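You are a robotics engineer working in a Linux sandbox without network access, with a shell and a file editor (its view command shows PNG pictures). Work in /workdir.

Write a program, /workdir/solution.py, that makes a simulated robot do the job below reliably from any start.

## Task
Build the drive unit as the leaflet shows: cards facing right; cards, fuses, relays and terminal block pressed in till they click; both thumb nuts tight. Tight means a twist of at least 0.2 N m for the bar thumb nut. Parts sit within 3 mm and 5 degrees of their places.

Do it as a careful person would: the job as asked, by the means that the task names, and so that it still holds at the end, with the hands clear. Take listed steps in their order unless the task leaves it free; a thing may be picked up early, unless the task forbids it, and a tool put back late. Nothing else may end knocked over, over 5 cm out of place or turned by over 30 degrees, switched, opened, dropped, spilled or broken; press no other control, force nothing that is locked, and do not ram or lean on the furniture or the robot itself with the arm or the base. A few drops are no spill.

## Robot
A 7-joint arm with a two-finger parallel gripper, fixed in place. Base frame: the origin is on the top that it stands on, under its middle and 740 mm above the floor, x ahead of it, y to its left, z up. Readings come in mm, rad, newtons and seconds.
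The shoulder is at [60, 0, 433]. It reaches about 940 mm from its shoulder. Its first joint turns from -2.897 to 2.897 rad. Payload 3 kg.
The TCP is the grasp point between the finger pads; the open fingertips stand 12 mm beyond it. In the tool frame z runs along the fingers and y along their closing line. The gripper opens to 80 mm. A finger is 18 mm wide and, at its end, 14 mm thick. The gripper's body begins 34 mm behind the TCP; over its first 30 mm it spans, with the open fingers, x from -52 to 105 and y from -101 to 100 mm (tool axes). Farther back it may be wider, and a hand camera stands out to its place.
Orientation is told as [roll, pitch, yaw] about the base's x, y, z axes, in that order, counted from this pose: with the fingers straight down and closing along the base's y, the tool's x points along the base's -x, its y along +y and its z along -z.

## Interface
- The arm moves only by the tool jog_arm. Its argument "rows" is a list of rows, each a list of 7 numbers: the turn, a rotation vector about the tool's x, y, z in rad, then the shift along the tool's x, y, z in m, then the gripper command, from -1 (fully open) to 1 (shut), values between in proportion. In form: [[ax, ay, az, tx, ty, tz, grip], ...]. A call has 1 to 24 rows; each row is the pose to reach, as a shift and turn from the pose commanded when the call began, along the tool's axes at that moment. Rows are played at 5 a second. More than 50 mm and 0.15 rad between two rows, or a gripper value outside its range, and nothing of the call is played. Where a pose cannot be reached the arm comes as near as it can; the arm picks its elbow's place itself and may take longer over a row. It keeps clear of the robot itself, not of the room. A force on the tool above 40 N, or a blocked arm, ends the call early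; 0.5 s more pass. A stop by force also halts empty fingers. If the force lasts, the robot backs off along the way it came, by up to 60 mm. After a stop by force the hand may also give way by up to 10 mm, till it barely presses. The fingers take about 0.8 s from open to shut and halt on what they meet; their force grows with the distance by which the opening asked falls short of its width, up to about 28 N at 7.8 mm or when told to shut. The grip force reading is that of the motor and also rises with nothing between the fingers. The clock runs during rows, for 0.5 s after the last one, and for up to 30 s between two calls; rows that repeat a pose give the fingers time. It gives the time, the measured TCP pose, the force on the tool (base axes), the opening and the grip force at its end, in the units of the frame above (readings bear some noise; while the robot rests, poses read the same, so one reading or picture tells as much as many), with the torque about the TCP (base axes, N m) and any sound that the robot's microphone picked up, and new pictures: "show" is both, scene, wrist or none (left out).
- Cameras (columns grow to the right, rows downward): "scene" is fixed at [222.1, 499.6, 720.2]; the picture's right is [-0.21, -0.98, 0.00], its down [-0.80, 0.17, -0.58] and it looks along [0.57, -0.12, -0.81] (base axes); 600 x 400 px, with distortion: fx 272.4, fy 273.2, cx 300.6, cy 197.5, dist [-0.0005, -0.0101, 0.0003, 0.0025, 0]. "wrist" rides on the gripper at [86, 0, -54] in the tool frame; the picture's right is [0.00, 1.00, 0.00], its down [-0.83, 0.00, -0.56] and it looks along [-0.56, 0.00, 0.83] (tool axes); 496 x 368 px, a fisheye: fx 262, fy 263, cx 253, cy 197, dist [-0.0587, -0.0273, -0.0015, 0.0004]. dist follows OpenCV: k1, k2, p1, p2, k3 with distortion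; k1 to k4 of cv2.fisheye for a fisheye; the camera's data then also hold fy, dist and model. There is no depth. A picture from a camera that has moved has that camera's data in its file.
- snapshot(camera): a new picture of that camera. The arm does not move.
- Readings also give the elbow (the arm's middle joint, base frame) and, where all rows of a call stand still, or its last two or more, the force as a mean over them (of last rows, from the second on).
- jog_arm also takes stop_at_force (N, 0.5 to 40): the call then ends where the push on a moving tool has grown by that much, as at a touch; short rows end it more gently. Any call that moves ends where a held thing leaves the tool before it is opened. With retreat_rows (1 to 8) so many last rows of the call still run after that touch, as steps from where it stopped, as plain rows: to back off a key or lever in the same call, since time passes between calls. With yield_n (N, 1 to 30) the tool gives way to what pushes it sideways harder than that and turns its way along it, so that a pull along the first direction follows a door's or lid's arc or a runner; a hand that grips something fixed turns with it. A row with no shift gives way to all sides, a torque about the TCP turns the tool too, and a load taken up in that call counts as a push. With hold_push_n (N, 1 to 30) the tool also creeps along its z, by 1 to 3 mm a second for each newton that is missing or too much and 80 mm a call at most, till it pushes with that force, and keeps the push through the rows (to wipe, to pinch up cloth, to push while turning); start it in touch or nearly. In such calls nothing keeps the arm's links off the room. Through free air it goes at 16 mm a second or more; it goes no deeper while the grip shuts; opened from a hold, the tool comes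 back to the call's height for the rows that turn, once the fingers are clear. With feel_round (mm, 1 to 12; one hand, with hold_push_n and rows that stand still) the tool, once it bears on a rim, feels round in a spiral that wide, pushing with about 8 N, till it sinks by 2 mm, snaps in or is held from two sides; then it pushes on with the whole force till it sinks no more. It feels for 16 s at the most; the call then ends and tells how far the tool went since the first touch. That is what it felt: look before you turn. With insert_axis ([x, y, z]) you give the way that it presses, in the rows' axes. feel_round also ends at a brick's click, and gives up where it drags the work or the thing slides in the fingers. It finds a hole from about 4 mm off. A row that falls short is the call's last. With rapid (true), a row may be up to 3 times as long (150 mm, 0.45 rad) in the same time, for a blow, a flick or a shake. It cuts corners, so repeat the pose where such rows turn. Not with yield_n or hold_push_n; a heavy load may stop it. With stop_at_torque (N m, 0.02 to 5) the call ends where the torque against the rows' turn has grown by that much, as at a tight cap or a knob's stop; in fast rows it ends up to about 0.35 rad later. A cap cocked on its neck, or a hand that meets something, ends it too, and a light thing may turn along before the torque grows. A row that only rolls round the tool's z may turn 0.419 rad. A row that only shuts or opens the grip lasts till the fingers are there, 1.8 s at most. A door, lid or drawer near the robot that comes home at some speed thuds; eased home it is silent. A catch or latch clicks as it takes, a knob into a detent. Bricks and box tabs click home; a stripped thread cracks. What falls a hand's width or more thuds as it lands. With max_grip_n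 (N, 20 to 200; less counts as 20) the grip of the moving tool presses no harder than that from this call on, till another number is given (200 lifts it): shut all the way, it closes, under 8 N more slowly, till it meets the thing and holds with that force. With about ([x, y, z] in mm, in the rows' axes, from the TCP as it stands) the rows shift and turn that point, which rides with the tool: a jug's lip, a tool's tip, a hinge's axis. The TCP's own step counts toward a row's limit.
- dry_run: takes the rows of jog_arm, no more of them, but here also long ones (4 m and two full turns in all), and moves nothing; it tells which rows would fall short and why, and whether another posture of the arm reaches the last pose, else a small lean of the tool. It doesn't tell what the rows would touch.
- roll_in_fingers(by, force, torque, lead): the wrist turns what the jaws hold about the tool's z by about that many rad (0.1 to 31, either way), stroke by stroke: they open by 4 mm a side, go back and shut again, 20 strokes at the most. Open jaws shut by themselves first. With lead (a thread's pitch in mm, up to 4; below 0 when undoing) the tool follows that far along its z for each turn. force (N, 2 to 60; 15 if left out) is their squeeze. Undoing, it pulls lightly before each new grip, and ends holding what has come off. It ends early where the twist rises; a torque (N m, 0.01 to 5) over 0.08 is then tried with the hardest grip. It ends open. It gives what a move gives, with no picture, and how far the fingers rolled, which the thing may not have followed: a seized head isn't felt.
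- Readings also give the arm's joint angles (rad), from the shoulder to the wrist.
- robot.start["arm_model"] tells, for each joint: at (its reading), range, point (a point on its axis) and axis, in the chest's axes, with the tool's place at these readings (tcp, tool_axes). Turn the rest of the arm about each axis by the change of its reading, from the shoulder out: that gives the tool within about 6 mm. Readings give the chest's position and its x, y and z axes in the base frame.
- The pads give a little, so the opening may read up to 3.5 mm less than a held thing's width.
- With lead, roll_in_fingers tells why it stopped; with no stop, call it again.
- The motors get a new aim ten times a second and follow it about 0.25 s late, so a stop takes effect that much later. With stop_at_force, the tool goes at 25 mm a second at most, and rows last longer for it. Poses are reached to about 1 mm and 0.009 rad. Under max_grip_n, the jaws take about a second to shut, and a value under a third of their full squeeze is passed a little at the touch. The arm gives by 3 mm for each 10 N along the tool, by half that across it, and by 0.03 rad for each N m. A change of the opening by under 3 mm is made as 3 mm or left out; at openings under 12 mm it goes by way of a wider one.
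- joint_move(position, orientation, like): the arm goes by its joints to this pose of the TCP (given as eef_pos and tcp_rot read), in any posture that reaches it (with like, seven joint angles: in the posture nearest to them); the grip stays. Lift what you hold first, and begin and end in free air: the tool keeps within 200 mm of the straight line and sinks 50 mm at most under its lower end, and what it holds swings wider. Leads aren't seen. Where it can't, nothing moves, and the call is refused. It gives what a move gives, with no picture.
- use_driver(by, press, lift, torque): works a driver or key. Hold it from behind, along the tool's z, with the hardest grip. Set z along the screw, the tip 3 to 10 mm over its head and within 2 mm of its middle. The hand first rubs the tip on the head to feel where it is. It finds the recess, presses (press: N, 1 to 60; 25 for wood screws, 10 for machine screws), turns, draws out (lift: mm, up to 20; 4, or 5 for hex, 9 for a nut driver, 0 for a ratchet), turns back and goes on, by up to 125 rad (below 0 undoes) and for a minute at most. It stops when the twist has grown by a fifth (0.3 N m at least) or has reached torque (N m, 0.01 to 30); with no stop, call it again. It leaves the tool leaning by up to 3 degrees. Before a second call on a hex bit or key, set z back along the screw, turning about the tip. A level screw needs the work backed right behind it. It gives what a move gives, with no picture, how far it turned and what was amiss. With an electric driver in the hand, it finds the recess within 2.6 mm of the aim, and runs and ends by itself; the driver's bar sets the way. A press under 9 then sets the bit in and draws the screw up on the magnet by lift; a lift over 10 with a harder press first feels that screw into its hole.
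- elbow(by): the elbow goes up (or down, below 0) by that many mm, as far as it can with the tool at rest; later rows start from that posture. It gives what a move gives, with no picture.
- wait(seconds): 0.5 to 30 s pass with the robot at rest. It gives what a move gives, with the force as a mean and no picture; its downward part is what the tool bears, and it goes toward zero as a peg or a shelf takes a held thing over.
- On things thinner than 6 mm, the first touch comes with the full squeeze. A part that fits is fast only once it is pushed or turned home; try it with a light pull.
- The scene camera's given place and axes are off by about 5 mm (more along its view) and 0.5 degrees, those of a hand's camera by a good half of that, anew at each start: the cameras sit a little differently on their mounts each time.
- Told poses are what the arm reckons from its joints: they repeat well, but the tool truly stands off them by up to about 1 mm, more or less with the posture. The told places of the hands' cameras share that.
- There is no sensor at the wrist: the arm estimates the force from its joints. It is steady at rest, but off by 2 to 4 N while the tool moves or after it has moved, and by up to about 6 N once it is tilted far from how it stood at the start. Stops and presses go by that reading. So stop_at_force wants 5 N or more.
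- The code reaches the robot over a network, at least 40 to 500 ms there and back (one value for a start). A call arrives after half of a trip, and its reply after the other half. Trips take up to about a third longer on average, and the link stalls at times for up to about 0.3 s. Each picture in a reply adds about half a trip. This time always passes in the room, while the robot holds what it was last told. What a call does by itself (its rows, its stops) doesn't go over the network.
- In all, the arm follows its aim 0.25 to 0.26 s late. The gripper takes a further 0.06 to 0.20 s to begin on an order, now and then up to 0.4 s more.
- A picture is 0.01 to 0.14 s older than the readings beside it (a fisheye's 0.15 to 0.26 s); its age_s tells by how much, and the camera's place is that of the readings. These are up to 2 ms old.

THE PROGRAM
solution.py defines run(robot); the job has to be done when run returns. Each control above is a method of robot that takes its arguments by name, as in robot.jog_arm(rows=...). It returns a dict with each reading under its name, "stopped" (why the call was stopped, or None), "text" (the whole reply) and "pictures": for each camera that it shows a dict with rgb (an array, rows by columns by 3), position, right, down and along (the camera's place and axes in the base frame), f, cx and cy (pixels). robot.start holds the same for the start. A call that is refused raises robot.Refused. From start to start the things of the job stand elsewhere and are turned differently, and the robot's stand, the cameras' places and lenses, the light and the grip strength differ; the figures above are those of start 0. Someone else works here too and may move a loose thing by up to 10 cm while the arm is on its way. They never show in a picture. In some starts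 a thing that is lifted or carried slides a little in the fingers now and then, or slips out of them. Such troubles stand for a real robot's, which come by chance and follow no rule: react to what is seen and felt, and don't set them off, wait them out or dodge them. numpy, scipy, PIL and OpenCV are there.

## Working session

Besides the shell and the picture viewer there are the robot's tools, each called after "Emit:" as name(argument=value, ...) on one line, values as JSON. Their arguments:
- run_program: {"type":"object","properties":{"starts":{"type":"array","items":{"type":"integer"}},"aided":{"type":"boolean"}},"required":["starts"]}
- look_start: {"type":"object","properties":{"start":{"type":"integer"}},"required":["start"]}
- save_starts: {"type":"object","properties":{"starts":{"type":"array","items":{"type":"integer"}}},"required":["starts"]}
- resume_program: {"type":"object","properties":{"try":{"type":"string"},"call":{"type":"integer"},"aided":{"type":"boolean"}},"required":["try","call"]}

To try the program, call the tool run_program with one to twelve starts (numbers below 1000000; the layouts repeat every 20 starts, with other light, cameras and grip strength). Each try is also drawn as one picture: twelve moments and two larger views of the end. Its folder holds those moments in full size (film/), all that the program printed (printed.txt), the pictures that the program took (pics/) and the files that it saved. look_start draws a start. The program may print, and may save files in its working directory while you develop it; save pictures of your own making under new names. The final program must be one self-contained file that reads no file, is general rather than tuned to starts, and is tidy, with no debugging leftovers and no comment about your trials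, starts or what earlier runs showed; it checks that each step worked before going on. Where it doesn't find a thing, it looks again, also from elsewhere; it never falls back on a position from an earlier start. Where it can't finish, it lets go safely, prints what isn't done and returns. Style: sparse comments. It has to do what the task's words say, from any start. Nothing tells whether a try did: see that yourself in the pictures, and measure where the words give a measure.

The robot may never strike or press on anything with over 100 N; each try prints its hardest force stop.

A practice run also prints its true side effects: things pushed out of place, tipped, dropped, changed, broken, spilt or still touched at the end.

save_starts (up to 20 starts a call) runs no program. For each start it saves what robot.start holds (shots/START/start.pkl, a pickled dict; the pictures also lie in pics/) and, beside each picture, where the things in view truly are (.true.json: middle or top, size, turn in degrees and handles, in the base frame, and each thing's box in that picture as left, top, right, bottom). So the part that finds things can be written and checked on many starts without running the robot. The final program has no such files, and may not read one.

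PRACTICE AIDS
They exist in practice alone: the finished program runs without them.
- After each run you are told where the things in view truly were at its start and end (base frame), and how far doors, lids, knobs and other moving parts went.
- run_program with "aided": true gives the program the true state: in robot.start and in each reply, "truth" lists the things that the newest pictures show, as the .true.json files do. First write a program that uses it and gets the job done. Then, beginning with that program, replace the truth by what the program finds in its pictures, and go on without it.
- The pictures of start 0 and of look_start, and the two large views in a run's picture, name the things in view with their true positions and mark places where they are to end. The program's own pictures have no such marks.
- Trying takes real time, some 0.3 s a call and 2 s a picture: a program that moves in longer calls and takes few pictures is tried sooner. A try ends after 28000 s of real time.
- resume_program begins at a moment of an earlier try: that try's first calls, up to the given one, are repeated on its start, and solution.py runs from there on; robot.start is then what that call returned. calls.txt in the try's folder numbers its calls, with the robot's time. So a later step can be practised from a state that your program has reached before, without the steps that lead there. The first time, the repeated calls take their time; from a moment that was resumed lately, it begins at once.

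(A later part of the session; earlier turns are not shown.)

Emit:
run_program(starts=[3,4,10,12,14,15], aided=true)

```text
start 3: the program ran to its end; ended at 1260 s after 637 calls; force stops 0; side effects: none; picture: runs/018_start3/film.png
truly, at the start (base frame, mm): smoothing capacitor middle [571.0, 434.0, 32.0], turned 45.0 degrees; cooling fan middle [624.0, 487.0, 33.0], turned 45.0 degrees; card clamp bar middle [576.0, 139.0, 20.0], turned 45.0 degrees; cartridge fuse middle [705.0, 292.0, 21.0], turned 45.0 degrees; cartridge fuse middle [751.0, 338.0, 21.0], turned 45.0 degrees; brake relay middle [659.0, 331.0, 26.0], turned 45.0 degrees; brake relay middle [701.0, 373.0, 26.0], turned 45.0 degrees; terminal block middle [627.0, 391.0, 20.0], turned 45.0 degrees; processor card middle [225.0, 45.0, 44.0], turned 45.0 degrees; axis driver card middle [264.0, 84.0, 44.0], turned 45.0 degrees; axis driver card middle [301.0, 121.0, 44.0], turned 45.0 degrees; axis driver card middle [308.0, -34.0, 44.0], turned 45.0 degrees; axis driver card middle [345.0, 3.0, 44.0], turned 45.0 degrees; axis driver card middle [382.0, 40.0, 44.0], turned 45.0 degrees; bar thumb nut middle [744.0, 416.0, 16.0], turned 45.0 degrees; bar thumb nut middle [698.0, 462.0, 16.0], turned 45.0 degrees
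truly, at the end (base frame, mm): smoothing capacitor middle [525.0, 320.0, 43.0], turned 46.0 degrees; cooling fan middle [559.0, 340.0, 44.0], turned 45.0 degrees; card clamp bar middle [449.0, 213.0, 96.0], turned 45.0 degrees; cartridge fuse middle [454.0, 113.0, 28.0], turned 45.0 degrees; cartridge fuse middle [496.0, 155.0, 28.0], turned 45.0 degrees; brake relay middle [536.0, 195.0, 37.0], turned 45.0 degrees; brake relay middle [567.0, 226.0, 37.0], turned 45.0 degrees; terminal block middle [606.0, 265.0, 31.0], turned 45.0 degrees; processor card middle [401.0, 165.0, 55.0], turned 45.0 degrees; axis driver card middle [423.0, 187.0, 55.0], turned 45.0 degrees; axis driver card middle [461.0, 225.0, 55.0], turned 45.0 degrees; axis driver card middle [442.0, 206.0, 56.0], turned 45.0 degrees; axis driver card middle [480.0, 244.0, 55.0], turned 45.0 degrees; axis driver card middle [499.0, 263.0, 55.0], turned 45.0 degrees; bar thumb nut middle [381.0, 145.0, 108.0], turned 18.0 degrees; bar thumb nut middle [516.0, 280.0, 108.0], turned 24.0 degrees
14.9] w 25.2 
620 1076s insert.lower 1 seat [ 0.6  1.2  4.9  1.1 -1.5 -2.1] F [3.9 2.7 5.3] w 25.2 
621 1141s insert.run_down roll tcp [ 58.3  18.3 119.8] F [-1.2 -1.3 -0.5] w 39.5 fingers rolled: 18.85|strokes: 7
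   nut [381.0, 145.0, 108.0] 18.0
   nut [517.0, 280.0, 111.0] 49.0
622 1205s insert.run_down roll tcp [ 58.  18. 117.] F [-1.3 -2.8  0.7] w 40.0 fingers rolled: 15.708|strokes: 6
   nut [381.0, 145.0, 108.0] 18.0
   nut [517.0, 280.0, 109.0] -121.0
623 1240s insert.run_down roll tcp [ 58.   17.7 116.6] F [-1.1  0.4  0.1] w 39.0 fingers rolled: 3.648|strokes: 4|stopped: the twist at the wrist rose to the torque asked for
   nut [381.0, 145.0, 108.0] 18.0
   nut [517.0, 280.0, 108.0] 25.0
624 1241s insert.run_down 1 tcp [ 57.9  18.1 138.6] F [-0.6  0.1  0.3] w 39.0 
   nut [381.0, 145.0, 108.0] 18.0
   nut [517.0, 280.0, 108.0] 25.0
625 1242s insert.run_down 1 tcp [ 58.1  18.1 138.6] F [-0.1  1.8  0.8] w 39.0 
   nut [381.0, 145.0, 108.0] 18.0
   nut [517.0, 280.0, 108.0] 25.0
626 1243s insert.tighten 1 tcp [ 58.   18.  138.3] F [-0.3  1.3  1. ] w 39.0 T [ 0.04 -0.15  0.1 ] 
627 1244s look.look 1 tcp [ 58.   18.1 138.4] F [-0.3  1.   0.8] w 39.0 T [ 0.05 -0.14  0.13] 
   fit chassis [-0.2  0.   0.1 -3.6 -1.   1. ] thumb nut [-0.8 -0.2  0.6  1.   2.3  0.1] 1.1s
628 1246s insert.tighten 1 tcp [ 56.4  17.9 141.4] F [1.3 0.6 0.9] w 39.0 T [-0.04  0.    0.08] 
629 1248s insert.tighten 3 tcp [ 58.2  18.5 119.3] F [ 0.2 -0.2  1.4] w 39.0 T [0.16 0.   0.13] 
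630 1249s insert.tighten 1 tcp [ 58.1  18.1 119.6] F [ 0.3 -0.3  1.4] w 39.0 T [0.14 0.01 0.13] 
631 1250s insert.tighten 1 tcp [ 57.2  17.2 118.2] F [ 0.1 -0.6  1.5] w 39.0 T [0.17 0.08 0.13] 
632 1251s insert.tighten 1 tcp [ 57.8  16.9 118.7] F [ 1.9 -1.5  1.3] w 24.5 T [ 0.05 -0.01  0.06] 
633 1252s insert.tighten 1 tcp [ 58.   17.3 118.7] F [ 1.6 -1.5  1.6] w 24.5 T [0.23 0.11 0.48] 
   twists 0.1 [0.38] [-0.79 -0.15  0.56]
634 1254s insert.let_go 1 tcp [ 56.9  17.2 118.4] F [ 0.2 -0.9  1.1] w 31.5 
   nut [381.0, 145.0, 108.0] 18.0
   nut [516.0, 280.0, 108.0] 24.0
635 1255s insert.let_go 3 tcp [ 57.3  17.4 143.5] F [-1.3 -1.7  1. ] w 31.5 
   nut [381.0, 145.0, 108.0] 18.0
   nut [516.0, 280.0, 108.0] 24.0
636 1256s look.look 1 tcp [ 57.3  17.2 143.4] F [-1.3 -1.6  1. ] w 31.5 
   fit thumb nut [ -1.2  -0.4   0.8 -12.3  27.5   0. ] 0.1s
   like thumb nut [67]
637 1260s withdraw.go 10 tcp [ -0.  -19.7 190.1] F [ 0.3 -2.   1.3] w 31.5 q [ 0.2  0.3  0.2  2.4 -0.2  0.4 -0.2] 
END real 1654s cpu 64s

start 4: the program ran to its end; ended at 1273 s after 614 calls; force stops 0; side effects: none; picture: runs/018_start4/film.png
truly, at the start (base frame, mm): smoothing capacitor middle [571.0, 433.0, 32.0], turned 45.0 degrees; cooling fan middle [624.0, 486.0, 33.0], turned 45.0 degrees; card clamp bar middle [576.0, 139.0, 20.0], turned 45.0 degrees; cartridge fuse middle [705.0, 292.0, 21.0], turned 45.0 degrees; cartridge fuse middle [751.0, 338.0, 21.0], turned 45.0 degrees; brake relay middle [659.0, 331.0, 26.0], turned 45.0 degrees; brake relay middle [701.0, 373.0, 26.0], turned 45.0 degrees; terminal block middle [627.0, 391.0, 20.0], turned 45.0 degrees; processor card middle [225.0, 45.0, 44.0], turned 45.0 degrees; axis driver card middle [264.0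, 84.0, 44.0], turned 45.0 degrees; axis driver card middle [301.0, 121.0, 44.0], turned 45.0 degrees; axis driver card middle [308.0, -34.0, 44.0], turned 45.0 degrees; axis driver card middle [345.0, 3.0, 44.0], turned 45.0 degrees; axis driver card middle [382.0, 40.0, 44.0], turned 45.0 degrees; bar thumb nut middle [744.0, 416.0, 16.0], turned 45.0 degrees; bar thumb nut middle [698.0, 462.0, 16.0], turned 45.0 degrees
truly, at the end (base frame, mm): smoothing capacitor middle [525.0, 320.0, 43.0], turned 45.0 degrees; cooling fan middle [558.0, 340.0, 44.0], turned 45.0 degrees; card clamp bar middle [449.0, 213.0, 96.0], turned 45.0 degrees; cartridge fuse middle [453.0, 113.0, 28.0], turned 45.0 degrees; cartridge fuse middle [495.0, 156.0, 28.0], turned 45.0 degrees; brake relay middle [536.0, 195.0, 37.0], turned 45.0 degrees; brake relay middle [567.0, 227.0, 37.0], turned 45.0 degrees; terminal block middle [605.0, 265.0, 31.0], turned 44.0 degrees; processor card middle [400.0, 165.0, 55.0], turned 45.0 degrees; axis driver card middle [422.0, 187.0, 55.0], turned 45.0 degrees; axis driver card middle [460.0, 225.0, 56.0], turned 45.0 degrees; axis driver card middle [441.0, 206.0, 55.0], turned 45.0 degrees; axis driver card middle [479.0, 244.0, 55.0], turned 45.0 degrees; axis driver card middle [498.0, 263.0, 55.0], turned 45.0 degrees; bar thumb nut middle [381.0, 146.0, 108.0], turned 22.0 degrees; bar thumb nut middle [516.0, 280.0, 108.0], turned 38.0 degrees
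 1072s insert.lower 1 seat [ 0.4  0.2  5.4 -0.5  4.3  2.8] F [-1.5  4.2  7.8] w 24.6 
597 1073s insert.lower 1 seat [0.4 0.2 5.4 1.5 4.3 2.8] F [-3.6  4.9 12.6] w 24.6 
598 1074s insert.lower 1 seat [0.5 0.2 5.4 1.5 2.3 2.8] F [-0.2  3.8  5.5] w 24.6 
599 1139s insert.run_down roll tcp [ 58.2  17.2 123.8] F [-1.8 -0.6  1.3] w 38.7 fingers rolled: 18.326|strokes: 7
   nut [381.0, 146.0, 108.0] 22.0
   nut [516.0, 280.0, 111.0] 89.0
600 1202s insert.run_down roll tcp [ 57.7  17.4 120.4] F [-1.6 -0.5 -0.4] w 38.7 fingers rolled: 15.708|strokes: 6
   nut [381.0, 146.0, 108.0] 22.0
   nut [516.0, 280.0, 109.0] -91.0
601 1254s insert.run_down roll tcp [ 58.2  18.2 121.4] F [-0.8 -0.6 -0.7] w 39.4 fingers rolled: 7.959|strokes: 6
   nut [381.0, 146.0, 108.0] 22.0
   nut [516.0, 280.0, 108.0] 41.0
602 1255s insert.run_down 1 tcp [ 57.9  18.3 142.6] F [-1.3 -0.6  0.1] w 39.4 
   nut [381.0, 146.0, 108.0] 22.0
   nut [516.0, 280.0, 108.0] 41.0
603 1256s insert.run_down 3 tcp [ 58.   17.7 142.5] F [-1.1 -1.6 -0.5] w 39.4 
   nut [381.0, 146.0, 108.0] 22.0
   nut [516.0, 280.0, 108.0] 41.0
604 1257s insert.tighten 1 tcp [ 57.8  17.7 142.3] F [-0.9 -0.6 -2. ] w 39.4 T [ 0.02  0.01 -0.06] 
605 1258s look.look 1 tcp [ 57.6  17.3 142.3] F [-1.  -0.6 -0.7] w 39.4 T [ 0.01 -0.02 -0.04] 
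   fit chassis [-0.   0.3 -0.2  3.3 -0.2  2.5] thumb nut [-0.4  0.4 -0.3 -2.6  3.6  0.4] 0.9s
606 1260s insert.tighten 1 tcp [ 57.9  19.4 140.5] F [-0.8 -1.6 -1.3] w 39.4 T [ 0.14 -0.01 -0.08] 
607 1262s insert.tighten 3 tcp [ 57.2  17.8 118.7] F [-1.1 -0.8  0.1] w 39.4 T [0.05 0.   0.1 ] 
608 1264s insert.tighten 1 tcp [ 57.7  17.4 118.7] F [-0.1 -4.6  2.5] w 24.6 T [0.29 0.28 0.09] 
609 1264s insert.tighten 1 tcp [ 58.   17.8 118.8] F [ 1.4 -2.5  0. ] w 24.6 T [ 0.1  -0.11  0.17] 
610 1266s insert.tighten 1 tcp [ 58.3  17.5 118.7] F [ 3.2 -3.7 -0.1] w 24.6 T [0.12 0.21 0.46] 
   twists -0.06 [0.23 0.52] [-0.43  0.37 -0.31]
611 1267s insert.let_go 1 tcp [ 57.   18.4 118.1] F [-3.  -0.2 -0.4] w 31.7 
   nut [381.0, 146.0, 108.0] 22.0
   nut [516.0, 280.0, 108.0] 38.0
612 1269s insert.let_go 3 tcp [ 57.3  17.8 143. ] F [-0.7 -0.4  0.4] w 31.7 
   nut [381.0, 146.0, 108.0] 22.0
   nut [516.0, 280.0, 108.0] 38.0
613 1270s look.look 1 tcp [ 57.6  17.5 144. ] F [-1.3  0.1 -0.6] w 31.7 
   fit thumb nut [-0.4  0.6  0.8 -9.2 24.3 -0. ] 0.1s
   like thumb nut [58]
614 1273s withdraw.go 8 tcp [ -0.7 -19.7 189.7] F [ 0.4 -0.7  0.7] w 31.7 q [ 0.7  0.3 -0.3  2.4  0.2  0.4 -0.5] 
END real 1689s cpu 63s

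start 10: the program ran to its end; ended at 1103 s after 620 calls; force stops 0; side effects: none; picture: runs/018_start10/film.png
truly, at the start (base frame, mm): smoothing capacitor middle [535.0, 469.0, 32.0], turned 45.0 degrees; cooling fan middle [588.0, 522.0, 33.0], turned 45.0 degrees; card clamp bar middle [540.0, 174.0, 20.0], turned 45.0 degrees; cartridge fuse middle [670.0, 328.0, 21.0], turned 45.0 degrees; cartridge fuse middle [716.0, 373.0, 21.0], turned 45.0 degrees; brake relay middle [624.0, 366.0, 26.0], turned 45.0 degrees; brake relay middle [666.0, 409.0, 26.0], turned 45.0 degrees; terminal block middle [592.0, 427.0, 20.0], turned 45.0 degrees; processor card middle [189.0, 81.0, 44.0], turned 45.0 degrees; axis driver card middle [229.0, 120.0, 44.0], turned 45.0 degrees; axis driver card middle [265.0, 157.0, 44.0], turned 45.0 degrees; axis driver card middle [273.0, 2.0, 44.0], turned 45.0 degrees; axis driver card middle [310.0, 38.0, 44.0], turned 45.0 degrees; axis driver card middle [347.0, 75.0, 44.0], turned 45.0 degrees; bar thumb nut middle [708.0, 451.0, 16.0], turned 45.0 degrees; bar thumb nut middle [662.0, 497.0, 16.0], turned 45.0 degrees
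truly, at the end (base frame, mm): smoothing capacitor middle [490.0, 355.0, 43.0], turned 45.0 degrees; cooling fan middle [523.0, 375.0, 44.0], turned 45.0 degrees; card clamp bar middle [413.0, 248.0, 96.0], turned 45.0 degrees; cartridge fuse middle [418.0, 149.0, 28.0], turned 45.0 degrees; cartridge fuse middle [461.0, 191.0, 28.0], turned 45.0 degrees; brake relay middle [501.0, 231.0, 37.0], turned 45.0 degrees; brake relay middle [532.0, 262.0, 37.0], turned 45.0 degrees; terminal block middle [570.0, 300.0, 31.0], turned 45.0 degrees; processor card middle [365.0, 200.0, 55.0], turned 45.0 degrees; axis driver card middle [387.0, 222.0, 55.0], turned 45.0 degrees; axis driver card middle [425.0, 260.0, 55.0], turned 45.0 degrees; axis driver card middle [406.0, 241.0, 55.0], turned 45.0 degrees; axis driver card middle [444.0, 279.0, 55.0], turned 45.0 degrees; axis driver card middle [463.0, 298.0, 55.0], turned 45.0 degrees; bar thumb nut middle [346.0, 181.0, 108.0], turned 25.0 degrees; bar thumb nut middle [481.0, 316.0, 108.0], turned 24.0 degrees
 -0.8  0.2] w 25.1 
603 921s insert.lower 1 seat [ 0.5  0.   5.5 -1.8 -3.8  2.7] F [ 2.  -0.3  5. ] w 25.1 
604 922s insert.lower 1 seat [ 0.5  0.   5.5 -1.8 -3.8  2.7] F [-0.2 -0.6 10. ] w 25.1 
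605 923s insert.lower 1 seat [ 0.5  0.   5.5 -1.7 -4.8  0.7] F [ 1.5 -0.8  5.6] w 25.1 
606 987s insert.run_down roll tcp [ 57.3  17.1 122.3] F [ 0.8  0.4 -1.3] w 39.3 fingers rolled: 18.326|strokes: 7
   nut [346.0, 181.0, 108.0] 25.0
   nut [481.0, 316.0, 111.0] 76.0
607 1050s insert.run_down roll tcp [ 57.3  17.1 121.2] F [ 2.6 -0.2  0.6] w 39.3 fingers rolled: 15.708|strokes: 6
   nut [346.0, 181.0, 108.0] 25.0
   nut [481.0, 316.0, 109.0] -102.0
608 1087s insert.run_down roll tcp [ 56.3  17.6 120.9] F [ 1.3 -0.7  0.4] w 39.7 fingers rolled: 4.468|strokes: 4|stopped: the twist at the wrist rose to the torque asked for
   nut [346.0, 181.0, 108.0] 25.0
   nut [481.0, 316.0, 108.0] 27.0
609 1088s insert.run_down 1 tcp [ 56.2  17.6 142.5] F [ 1.3 -0.3 -0.9] w 39.7 
   nut [346.0, 181.0, 108.0] 25.0
   nut [481.0, 316.0, 108.0] 27.0
610 1090s insert.run_down 5 tcp [ 55.8  17.4 142.8] F [ 1.6  0.5 -1.5] w 39.7 
   nut [346.0, 181.0, 108.0] 25.0
   nut [481.0, 316.0, 108.0] 27.0
611 1090s insert.tighten 1 tcp [ 55.9  17.4 142.7] F [ 0.7  1.  -1.5] w 39.7 T [-0.03  0.1  -0.04] 
612 1091s look.look 1 tcp [ 55.8  17.3 142.7] F [ 0.7  1.  -1.5] w 39.7 T [-0.03  0.1  -0.03] 
   fit chassis [ 0.   0.3 -0.3  2.2  0.1  2.1] thumb nut [-0.7 -0.1  0.2 -1.6  4.1  0.4] 1.0s
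613 1093s insert.tighten 1 tcp [ 57.9  18.2 140.7] F [ 1.5  0.9 -1.2] w 39.7 T [-0.17  0.21  0.08] 
614 1094s insert.tighten 3 tcp [ 57.   17.9 118.7] F [2.3 1.1 0.1] w 39.7 T [-0.2   0.27 -0.05] 
615 1096s insert.tighten 1 tcp [ 57.4  17.3 118.5] F [ 3.5 -0.4  0.1] w 24.9 T [-0.21  0.14  0.06] 
616 1096s insert.tighten 1 tcp [ 57.4  17.3 118.5] F [ 3.3 -2.5  0.3] w 24.9 T [-0.19  0.18  0.34] 
   twists -0.04 [0.38] [-0.7  -0.06  0.21]
617 1098s insert.let_go 1 tcp [ 57.1  17.6 118.3] F [ 0.5  0.4 -1. ] w 31.7 
   nut [346.0, 181.0, 108.0] 25.0
   nut [481.0, 316.0, 108.0] 24.0
618 1100s insert.let_go 3 tcp [ 56.7  17.8 144.4] F [ 3.9  0.2 -2.2] w 31.7 
   nut [346.0, 181.0, 108.0] 25.0
   nut [481.0, 316.0, 108.0] 24.0
619 1100s look.look 1 tcp [ 56.7  17.8 144.2] F [ 3.8  0.1 -2.5] w 31.7 
   fit thumb nut [ -0.7  -0.4   0.2 -28.7  10.3   0. ] 0.1s
   like thumb nut [60]
620 1103s withdraw.go 9 tcp [ -0.2 -19.9 189.4] F [ 3.3 -0.7 -0.4] w 31.7 q [ 0.3  0.3  0.2  2.5 -0.1  0.4 -0.1] 
END real 1485s cpu 62s

start 12: the program ran to its end; ended at 230 s after 187 calls; force stops 0; side effects: drive fuse1 is still touched; picture: runs/018_start12/film.png
truly, at the start (base frame, mm): smoothing capacitor middle [606.0, 398.0, 32.0], turned 45.0 degrees; cooling fan middle [659.0, 451.0, 33.0], turned 45.0 degrees; card clamp bar middle [611.0, 103.0, 20.0], turned 45.0 degrees; cartridge fuse middle [740.0, 257.0, 21.0], turned 45.0 degrees; cartridge fuse middle [786.0, 303.0, 21.0], turned 45.0 degrees; brake relay middle [694.0, 296.0, 26.0], turned 45.0 degrees; brake relay middle [737.0, 338.0, 26.0], turned 45.0 degrees; terminal block middle [663.0, 356.0, 20.0], turned 45.0 degrees; processor card middle [260.0, 10.0, 44.0], turned 45.0 degrees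; axis driver card middle [299.0, 49.0, 44.0], turned 45.0 degrees; axis driver card middle [336.0, 86.0, 44.0], turned 45.0 degrees; axis driver card middle [344.0, -69.0, 44.0], turned 45.0 degrees; axis driver card middle [381.0, -32.0, 44.0], turned 45.0 degrees; axis driver card middle [417.0, 4.0, 44.0], turned 45.0 degrees; bar thumb nut middle [779.0, 380.0, 16.0], turned 45.0 degrees; bar thumb nut middle [733.0, 426.0, 16.0], turned 45.0 degrees
truly, at the end (base frame, mm): smoothing capacitor middle [606.0, 398.0, 32.0], turned 45.0 degrees; cooling fan middle [659.0, 451.0, 33.0], turned 45.0 degrees; card clamp bar middle [611.0, 103.0, 20.0], turned 45.0 degrees; cartridge fuse middle [490.0, 78.0, 28.0], turned 45.0 degrees; cartridge fuse middle [531.0, 119.0, 57.0], turned 44.0 degrees; brake relay middle [695.0, 296.0, 26.0], turned 45.0 degrees; brake relay middle [737.0, 338.0, 26.0], turned 45.0 degrees; terminal block middle [663.0, 356.0, 20.0], turned 45.0 degrees; processor card middle [261.0, 10.0, 44.0], turned 45.0 degrees; axis driver card middle [300.0, 49.0, 44.0], turned 45.0 degrees; axis driver card middle [336.0, 86.0, 44.0], turned 45.0 degrees; axis driver card middle [344.0, -69.0, 44.0], turned 45.0 degrees; axis driver card middle [381.0, -32.0, 44.0], turned 45.0 degrees; axis driver card middle [418.0, 4.0, 44.0], turned 45.0 degrees; bar thumb nut middle [780.0, 380.0, 16.0], turned 45.0 degrees; bar thumb nut middle [734.0, 426.0, 16.0], turned 45.0 degrees
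 [-0.   0.2  0.4  0.   0.3 -0.5] 0.3s
   like fuse [ 1 10 22  6 -4 -6 -2 -7 -6 -3  0  2  4]
   fit chassis [ 0.2 -0.1 -0.3 -3.8 -0.  -0.2] fuse [-0.2  0.2  1.  -0.   5.3  3. ] 0.6s
165 211s insert.align 1 seat [ 0.2  0.3  8.4  1.3  3.2 -5.6] F [-1.3  0.1  1.7] w 9.0 
166 212s look.look 1 seat [ 0.1  0.2  8.5  2.3  3.2 -5.4] F [-1.3  0.2  1.7] w 9.0 
   fit chassis [-0.4  0.4  0.7  6.2 -0.4  1.1] fuse [ 0.1  0.3 -0.4  0.   0.   0. ] 0.2s
   like fuse [ 3  9 19  9  7 14  5 -4  1  1  1  4  9]
   fit chassis [ 0.2 -0.2 -0.2 -4.1 -0.7 -1.4] fuse [ 0.1  0.4 -0.5  0.   0.2  1. ] 0.7s
167 213s insert.align 1 seat [ 0.7  0.3  6.7  0.1 -0.8 -7.1] F [-1.3  0.3  1.7] w 9.0 
168 214s insert.align 1 seat [ 0.6  0.3  7.6  0.1 -0.8  1.9] F [-1.7 -1.7  1.4] w 9.0 
169 215s insert.align 1 seat [ 0.2 -0.8  7.4  0.1 -0.8  1.9] F [-0.2 -0.2  1.6] w 9.0 
170 216s insert.align 1 seat [ 0.2 -0.6  7.4  0.1 -0.8  1.9] F [-0.2 -0.2  1.6] w 9.0 
171 216s insert.align 1 seat [-0.5  0.4  7.9  0.1 -0.8  1.9] F [ 0.2  0.6 -0.1] w 9.0 
172 217s insert.lower 1 seat [ 0.   0.2  6.4 -1.9 -0.8  1.6] F [ 0.4 -0.5  0.4] w 9.0 
173 218s insert.lower 1 seat [ 0.   0.   4.  -1.9 -0.8 -7.4] F [0.4 0.  1.7] w 9.0 
174 219s insert.lower 1 seat [ 0.   0.   2.2 -1.9 -0.8  1.6] F [-0.7 -1.3  3.8] w 9.0 
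175 220s insert.lower 1 seat [ 0.1  0.1  1.1 -1.9 -0.8  1.6] F [-0.3 -1.5  6.1] w 9.0 
176 220s insert.lower 1 seat [ 0.4  0.1  0.2 -1.9 -0.8  4.6] F [-1.4 -0.1  7.7] w 9.0 
177 221s insert.lower 1 seat [ 0.7  0.3 -1.2 -0.9 -1.8  6.7] F [-2.4  0.6  8.6] w 9.0 
178 222s insert.lower 1 seat [ 0.7  0.2 -2.2 -2.9 -3.8  6.4] F [-1.2  0.9 11.9] w 9.0 
179 223s insert.lower 1 seat [ 0.7  0.2 -2.2 -2.9 -1.8  6.4] F [-1.5  1.7 15.2] w 9.0 
180 224s insert.lower 1 seat [ 0.7  0.2 -2.3 -2.9 -1.8  6.4] F [-2.7  2.3 18.7] w 9.0 
181 224s insert.lower 1 seat [ 0.6  0.2 -2.3 -2.8 -0.8  6.4] F [-3.8  3.3 23.9] w 9.0 
182 225s insert.lower 1 seat [ 0.6  0.2 -2.3 -2.8 -0.8  6.4] F [-4.5  4.  26.4] w 9.0 
183 226s insert.lower 1 seat [ 0.7  0.1 -2.3 -4.8  0.3  6. ] F [-5.6  5.1 31.5] w 9.0 
184 227s insert.lower 1 seat [ 0.7  0.1 -2.4 -4.8  0.3  6. ] F [-6.5  5.9 34.8] w 9.0 
185 227s insert.lower 1 seat [ 0.7  0.2 -2.3 -2.8 -0.8  6.4] F [-0.8  0.6 11.3] w 9.0 
fuse: it did not go home
186 228s install.recover 1 seat [ 0.7  0.2 -2.3 -2.8 -0.8  6.4] F [-0.5  0.4 10.5] w 9.0 
187 230s install.recover 4 seat [-0.6  0.1 25.2 -1.9 -0.8  1.6] F [-0.8  0.2  0.3] w 9.0 
Stopped: the fuse could not be fitted.
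END real 334s cpu 31s

start 14: the program ran to its end; ended at 81 s after 48 calls; force stops 0; side effects: none; picture: runs/018_start14/film.png
truly, at the start (base frame, mm): smoothing capacitor middle [710.0, -97.0, 32.0], turned 0.0 degrees; cooling fan middle [785.0, -97.0, 33.0], turned 0.0 degrees; card clamp bar middle [505.0, -309.0, 20.0], turned 0.0 degrees; cartridge fuse middle [705.0, -292.0, 21.0], turned 0.0 degrees; cartridge fuse middle [770.0, -292.0, 21.0], turned 0.0 degrees; brake relay middle [700.0, -232.0, 26.0], turned 0.0 degrees; brake relay middle [760.0, -232.0, 26.0], turned 0.0 degrees; terminal block middle [720.0, -167.0, 20.0], turned 0.0 degrees; processor card middle [191.0, -127.0, 44.0], turned 0.0 degrees; axis driver card middle [246.0, -127.0, 44.0], turned 0.0 degrees; axis driver card middle [298.0, -127.0, 44.0], turned 0.0 degrees; axis driver card middle [194.0, -242.0, 44.0], turned 0.0 degrees; axis driver card middle [246.0, -242.0, 44.0], turned 0.0 degrees; axis driver card middle [298.0, -242.0, 44.0], turned 0.0 degrees; bar thumb nut middle [820.0, -232.0, 16.0], turned 0.0 degrees; bar thumb nut middle [820.0, -167.0, 16.0], turned 0.0 degrees
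truly, at the end (base frame, mm): smoothing capacitor middle [710.0, -97.0, 32.0], turned 0.0 degrees; cooling fan middle [785.0, -97.0, 33.0], turned 0.0 degrees; card clamp bar middle [505.0, -309.0, 20.0], turned 0.0 degrees; cartridge fuse middle [705.0, -292.0, 21.0], turned 0.0 degrees; cartridge fuse middle [770.0, -292.0, 21.0], turned 0.0 degrees; brake relay middle [700.0, -232.0, 26.0], turned 0.0 degrees; brake relay middle [760.0, -232.0, 26.0], turned 0.0 degrees; terminal block middle [720.0, -167.0, 20.0], turned 0.0 degrees; processor card middle [191.0, -127.0, 44.0], turned 0.0 degrees; axis driver card middle [246.0, -127.0, 44.0], turned 0.0 degrees; axis driver card middle [298.0, -127.0, 44.0], turned 0.0 degrees; axis driver card middle [194.0, -242.0, 44.0], turned 0.0 degrees; axis driver card middle [246.0, -242.0, 44.0], turned 0.0 degrees; axis driver card middle [298.0, -242.0, 44.0], turned 0.0 degrees; bar thumb nut middle [820.0, -232.0, 16.0], turned 0.0 degrees; bar thumb nut middle [820.0, -167.0, 16.0], turned 0.0 degrees
107.1  230.3] F [ 0.9  0.4 -0.2] w 20.5 
   fit fuse [-0.1  0.7 -0.  -0.   0.   4.4] 0.1s
   like fuse [4]
24 54s hunt.go 7 tcp [139.9 -36.4 229.8] F [ 1.4 -1.4  0.1] w 20.5 q [ 0.3  0.7 -0.8  1.9  0.6  0.8 -0.7] 
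25 55s look.look 1 tcp [139.9 -36.7 229.7] F [ 1.2 -1.5 -0.2] w 20.5 
   fit fuse [ -1.5   1.9  -0.   -0.   -0.  -18.4] 0.1s
   like fuse [13]
fuse: it has moved
26 59s install.recover 1 tcp [139.9 -36.7 229.7] F [ 1.5 -1.4 -0.3] w 20.5 
27 60s install.recover 1 tcp [139.1 -37.3 229.8] F [ 2.1 -0.7 -0.6] w 26.5 
28 62s install.recover 4 tcp [139.3 -36.9 259.8] F [ 1.6 -0.1 -1.3] w 26.5 
   grasp None
29 63s fetch.choose_grasp 1 tcp [139.3 -37.  259.6] F [ 1.4  0.1 -1.3] w 20.5 
30 dry every row is in reach 0.2s
   grasp (array([ 0.,  8., -0.]), array([-0. , -1.7, 16.9]), 10)
   grasp None
fuse: no grasp was found
31 64s install.recover 1 tcp [139.3 -37.  259.7] F [ 1.6 -0.  -1.4] w 20.5 
32 65s install.recover 1 tcp [139.3 -37.  259.6] F [ 1.5 -0.1 -1.2] w 26.5 
33 67s install.recover 4 tcp [139.4 -36.7 289.8] F [ 0.5  0.2 -1.6] w 26.5 
   grasp None
34 68s fetch.choose_grasp 1 tcp [139.3 -36.8 289.7] F [ 0.6  0.3 -1.3] w 20.5 
35 dry every row is in reach 0.1s
   grasp (array([ 0.,  8., -0.]), array([-0. , -1.7, 16.9]), 10)
   grasp None
fuse: no grasp was found
36 69s install.recover 1 tcp [139.3 -36.8 289.7] F [ 0.4  0.1 -1.6] w 20.5 
37 70s install.recover 1 tcp [139.4 -36.8 289.7] F [ 0.4  0.1 -1.4] w 26.5 
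38 71s install.recover 4 tcp [139.4 -36.7 320. ] F [ 0.1 -1.2 -0.4] w 26.5 
   grasp None
39 72s fetch.choose_grasp 1 tcp [139.4 -36.7 319.8] F [ 0.4 -1.2 -0.3] w 20.5 
40 dry every row is in reach 0.5s
   grasp (array([ 0.,  8., -0.]), array([-0. , -1.7, 16.9]), 10)
   grasp None
fuse: no grasp was found
41 73s install.recover 1 tcp [139.4 -36.7 319.8] F [ 0.4 -1.2 -0.2] w 20.5 
42 74s install.recover 1 tcp [139.4 -36.7 319.8] F [-0.  -1.1 -0.3] w 26.5 
43 76s install.recover 4 tcp [139.4 -36.9 350. ] F [ 0.9 -0.8 -1.5] w 26.5 
   grasp None
44 77s fetch.choose_grasp 1 tcp [139.4 -37.1 349.8] F [ 0.8 -0.8 -1.4] w 20.5 
45 dry every row is in reach 0.1s
   grasp (array([ 0.,  8., -0.]), array([-0. , -1.7, 16.9]), 10)
   grasp None
fuse: no grasp was found
46 78s install.recover 1 tcp [139.4 -37.1 349.8] F [ 0.7 -0.8 -1.6] w 20.5 
47 79s install.recover 1 tcp [139.4 -37.1 349.8] F [ 0.9 -0.6 -1.6] w 26.5 
48 81s install.recover 4 tcp [139.5 -36.9 380.2] F [ 3.1 -0.3 -1.1] w 26.5 
Stopped: the fuse could not be fitted.
END real 79s cpu 18s

start 15: the program ran to its end; ended at 1166 s after 636 calls; force stops 0; side effects: none; picture: runs/018_start15/film.png
truly, at the start (base frame, mm): smoothing capacitor middle [710.0, -97.0, 32.0], turned 0.0 degrees; cooling fan middle [785.0, -97.0, 33.0], turned 0.0 degrees; card clamp bar middle [505.0, -309.0, 20.0], turned 0.0 degrees; cartridge fuse middle [705.0, -292.0, 21.0], turned 0.0 degrees; cartridge fuse middle [770.0, -292.0, 21.0], turned 0.0 degrees; brake relay middle [700.0, -232.0, 26.0], turned 0.0 degrees; brake relay middle [760.0, -232.0, 26.0], turned 0.0 degrees; terminal block middle [720.0, -167.0, 20.0], turned 0.0 degrees; processor card middle [191.0, -127.0, 44.0], turned 0.0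 degrees; axis driver card middle [246.0, -127.0, 44.0], turned 0.0 degrees; axis driver card middle [298.0, -127.0, 44.0], turned 0.0 degrees; axis driver card middle [194.0, -242.0, 44.0], turned 0.0 degrees; axis driver card middle [246.0, -242.0, 44.0], turned 0.0 degrees; axis driver card middle [298.0, -242.0, 44.0], turned 0.0 degrees; bar thumb nut middle [820.0, -232.0, 16.0], turned 0.0 degrees; bar thumb nut middle [820.0, -167.0, 16.0], turned 0.0 degrees
truly, at the end (base frame, mm): smoothing capacitor middle [597.0, -146.0, 43.0], turned 0.0 degrees; cooling fan middle [635.0, -156.0, 44.0], turned -1.0 degrees; card clamp bar middle [468.0, -167.0, 96.0], turned 0.0 degrees; cartridge fuse middle [400.0, -240.0, 28.0], turned 0.0 degrees; cartridge fuse middle [460.0, -241.0, 28.0], turned 0.0 degrees; brake relay middle [517.0, -241.0, 37.0], turned 0.0 degrees; brake relay middle [561.0, -241.0, 37.0], turned 0.0 degrees; terminal block middle [615.0, -241.0, 31.0], turned 0.0 degrees; processor card middle [400.0, -166.0, 55.0], turned 0.0 degrees; axis driver card middle [430.0, -167.0, 55.0], turned 0.0 degrees; axis driver card middle [484.0, -167.0, 56.0], turned 0.0 degrees; axis driver card middle [457.0, -167.0, 55.0], turned 0.0 degrees; axis driver card middle [511.0, -167.0, 55.0], turned 0.0 degrees; axis driver card middle [538.0, -167.0, 56.0], turned 0.0 degrees; bar thumb nut middle [372.0, -166.0, 108.0], turned -25.0 degrees; bar thumb nut middle [563.0, -167.0, 108.0], turned -20.0 degrees
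 [ 0.5  0.3  5.6 -0.  -2.8  2.5] F [-2.7  2.6  7.8] w 25.1 
620 1040s insert.run_down roll tcp [ 56.6  17.3 121.8] F [-0.8  0.2  2.3] w 39.4 fingers rolled: 18.5|strokes: 7
   nut [372.0, -166.0, 108.0] -25.0
   nut [563.0, -167.0, 111.0] 22.0
621 1102s insert.run_down roll tcp [ 56.7  17.2 119.6] F [-1.2 -0.9  1.2] w 39.7 fingers rolled: 15.708|strokes: 6
   nut [372.0, -166.0, 108.0] -25.0
   nut [563.0, -167.0, 109.0] -147.0
622 1150s insert.run_down roll tcp [ 56.5  17.5 118.5] F [-2.4 -0.3  1. ] w 38.8 fingers rolled: 5.114|strokes: 6|stopped: the twist at the wrist rose to the torque asked for
   nut [372.0, -166.0, 108.0] -25.0
   nut [563.0, -167.0, 108.0] -20.0
623 1150s insert.run_down 1 tcp [ 56.7  17.6 140.6] F [-1.   0.8  0.6] w 38.8 
   nut [372.0, -166.0, 108.0] -25.0
   nut [563.0, -167.0, 108.0] -20.0
624 1151s insert.run_down 2 tcp [ 57.   17.2 140.6] F [-1.6 -1.5  1.6] w 38.8 
   nut [372.0, -166.0, 108.0] -25.0
   nut [563.0, -167.0, 108.0] -20.0
625 1152s insert.tighten 1 tcp [ 56.7  18.2 140.5] F [-0.3 -1.2  1.5] w 38.8 T [0.22 0.09 0.  ] 
626 1153s look.look 1 tcp [ 56.7  18.1 140.5] F [-0.3 -1.2  1.5] w 38.8 T [ 0.21  0.06 -0.01] 
   fit chassis [-0.2 -0.1 -0.4  2.9 -0.8  1. ] thumb nut [-0.4  0.6 -0.4 -4.2  5.8  0.1] 1.1s
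627 1156s insert.tighten 3 tcp [ 57.2  18.  117.9] F [-1.2 -1.7  3. ] w 38.8 T [ 0.27 -0.01  0.02] 
628 1156s insert.tighten 1 tcp [ 57.4  18.2 117.9] F [-0.9 -1.2  2.5] w 38.8 T [0.22 0.01 0.04] 
629 1158s insert.tighten 1 tcp [ 57.6  18.1 118. ] F [ 0.5 -2.4  2.3] w 25.1 T [ 0.14 -0.1  -0.03] 
630 1158s insert.tighten 1 tcp [ 57.7  18.1 118. ] F [-0.7 -0.1  1.5] w 24.8 T [-0.06 -0.08  0.09] 
631 1159s insert.tighten 1 tcp [ 57.6  18.1 117.9] F [-1.3  0.7  2. ] w 24.5 T [-0.07 -0.06  0.2 ] 
632 1160s insert.tighten 1 tcp [ 57.7  18.  117.9] F [-1.4 -0.3  2.7] w 24.5 T [ 0.03 -0.05  0.36] 
   twists 0.0 [0.09 0.2  0.36] [-0.38  0.6  -0.41]
633 1161s insert.let_go 1 tcp [ 57.7  18.1 117.9] F [-1.  -0.1  2.3] w 31.6 
   nut [372.0, -166.0, 108.0] -25.0
   nut [563.0, -167.0, 108.0] -20.0
634 1163s insert.let_go 3 tcp [ 57.6  18.4 143.3] F [-0.5  0.9  0.4] w 31.6 
   nut [372.0, -166.0, 108.0] -25.0
   nut [563.0, -167.0, 108.0] -20.0
635 1164s look.look 1 tcp [ 57.5  18.4 143. ] F [-0.7  0.8  0.4] w 31.6 
   fit thumb nut [-0.1  0.6 -0.5 -9.  26.1  0. ] 0.1s
   like thumb nut [55]
636 1166s withdraw.go 6 tcp [ -0.4 -19.7 190. ] F [-0.1  1.   0.4] w 31.6 q [-0.4  0.3 -0.   2.4  0.   0.4 -0.4] 
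END real 1631s cpu 61s
```

```bash
cd /workdir/runs; for s in 3 4 10 15 12 14; do echo "--- $s"; grep -nE "^[a-z][a-z ]*: |DOUBT|twists|Stopped|MOUNT|stopped" 018_start$s/printed.txt | cut -c1-170 | head -14; done; grep -n -B1 -A1 "like fuse" 018_start14/printed.txt | cut -c1-140 | head -30
```

```text
--- 3
17:MOUNT [0.78 1.55 1.54 1.44 5.32 1.98] board [487.52 227.26  -0.     0.    -0.     0.79]
318:DOUBT
780:537 958s insert.run_down roll tcp [-132.6   17.   118.7] F [-0.8 -0.1 -0.4] w 38.8 fingers rolled: 1.518|strokes: 3|stopped: the twist at the wrist rose to the torque
805:   twists 0.19 [0.18 0.31 0.35 0.22 0.18 0.16 0.09 0.06 0.03 0.27 0.32 0.31] [-0.16  0.35 -0.39]
909:623 1240s insert.run_down roll tcp [ 58.   17.7 116.6] F [-1.1  0.4  0.1] w 39.0 fingers rolled: 3.648|strokes: 4|stopped: the twist at the wrist rose to the torque a
927:   twists 0.1 [0.38] [-0.79 -0.15  0.56]
--- 4
17:MOUNT [ 0.52 -1.39  0.04  3.26 -4.11 -0.95] board [486.67 225.65   0.01  -0.     0.     0.79]
327:DOUBT
787:   twists 0.02 [0.23 0.23 0.31 0.38] [-0.22  0.19 -0.21]
895:   twists -0.06 [0.23 0.52] [-0.43  0.37 -0.31]
--- 10
17:MOUNT [ 0.34 -0.39 -5.27 -1.45  3.33  0.53] board [451.8  261.71  -0.04  -0.     0.     0.79]
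779:539 840s insert.run_down roll tcp [-134.2   16.9  120.3] F [ 2.  -1.3  1.5] w 39.9 fingers rolled: 3.211|strokes: 4|stopped: the twist at the wrist rose to the torque
797:   twists -0.05 [0.05 0.11 0.06 0.36] [-0.1   0.35 -0.3 ]
888:608 1087s insert.run_down roll tcp [ 56.3  17.6 120.9] F [ 1.3 -0.7  0.4] w 39.7 fingers rolled: 4.468|strokes: 4|stopped: the twist at the wrist rose to the torque a
904:   twists -0.04 [0.38] [-0.7  -0.06  0.21]
--- 15
17:MOUNT [ 0.05 -1.01  4.06 -7.01 -0.68 -0.15] board [ 505.01 -184.54    0.04   -0.      0.     -0.  ]
783:   twists 0.1 [0.09 0.02 0.06 0.19 0.24 0.17 0.13 0.07 0.06 0.04 0.05 0.26] [-0.49  0.29 -0.32]
784:548 889s tighten.run_down roll tcp [-132.5   17.2  118.5] F [-1.1  0.2  1.3] w 38.8 T [ 0.12 -0.04  0.09] fingers rolled: 0.035|strokes: 2|stopped: the twist at the w
808:   twists 0.13 [ 0.23  0.19  0.11  0.01 -0.02  0.    0.24  0.33  0.26  0.25  0.13  0.08] [ 0.17  0.23 -0.71]
898:622 1150s insert.run_down roll tcp [ 56.5  17.5 118.5] F [-2.4 -0.3  1. ] w 38.8 fingers rolled: 5.114|strokes: 6|stopped: the twist at the wrist rose to the torque a
916:   twists 0.0 [0.09 0.2  0.36] [-0.38  0.6  -0.41]
--- 12
17:MOUNT [-0.75 -0.59 -1.68 -0.81  3.84 -2.89] board [523.72 189.76  -0.01  -0.    -0.     0.78]
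46:fuse: it was not found
137:fuse: it did not go home
168:fuse: it did not go home
199:fuse: it did not go home
227:fuse: it did not go home
260:fuse: it did not go home
263:Stopped: the fuse could not be fitted.
--- 14
17:MOUNT [ 1.1   1.97 -3.17  1.01 -4.34 -1.92] board [ 505.18 -185.96   -0.03   -0.      0.      0.  ]
46:fuse: it has moved
55:fuse: no grasp was found
64:fuse: no grasp was found
73:fuse: no grasp was found
82:fuse: no grasp was found
86:Stopped: the fuse could not be fitted.
24-   fit fuse [-0.7  0.1 -0.  -0.  -0.   1.7] 0.1s
25:   like fuse [6]
26-16 37s hunt.go 9 tcp [ 139.7 -107.4  229.1] F [ 1.  -0.2 -0.6] w 20.5 q [ 0.2  0.7 -0.8  1.8  0.6  0.9 -0.8] 
--
28-   fit fuse [-0.3  0.1 -0.   0.   0.   0. ] 0.0s
29:   like fuse [4]
30-18 40s hunt.go 4 tcp [ 139.9 -149.8  230.9] F [ 1.1  0.5 -0.6] w 20.5 q [ 0.1  0.8 -0.7  1.7  0.6  0.9 -0.9] 
--
32-   fit fuse [ 0.2 -0.2  0.   0.   0.  11.6] 0.1s
33:   like fuse [5]
34-20 44s hunt.go 6 tcp [  70.  -106.7  229.7] F [ 1.5 -0.7  1.2] w 20.5 q [ 0.3  0.6 -0.8  2.   0.6  0.8 -0.9] 
--
36-   fit fuse [ 0.8  1.1 -0.  -0.   0.  17.5] 0.1s
37:   like fuse [6]
38-22 49s hunt.go 9 tcp [ 229.9 -107.3  230.3] F [ 0.   1.2 -0.6] w 20.5 q [ 0.1  1.  -0.7  1.3  0.6  1.1 -0.7] 
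--
40-   fit fuse [-0.1  0.7 -0.  -0.   0.   4.4] 0.1s
41:   like fuse [4]
42-24 54s hunt.go 7 tcp [139.9 -36.4 229.8] F [ 1.4 -1.4  0.1] w 20.5 q [ 0.3  0.7 -0.8  1.9  0.6  0.8 -0.7] 
--
44-   fit fuse [ -1.5   1.9  -0.   -0.   -0.  -18.4] 0.1s
45:   like fuse [13]
46-fuse: it has moved
```

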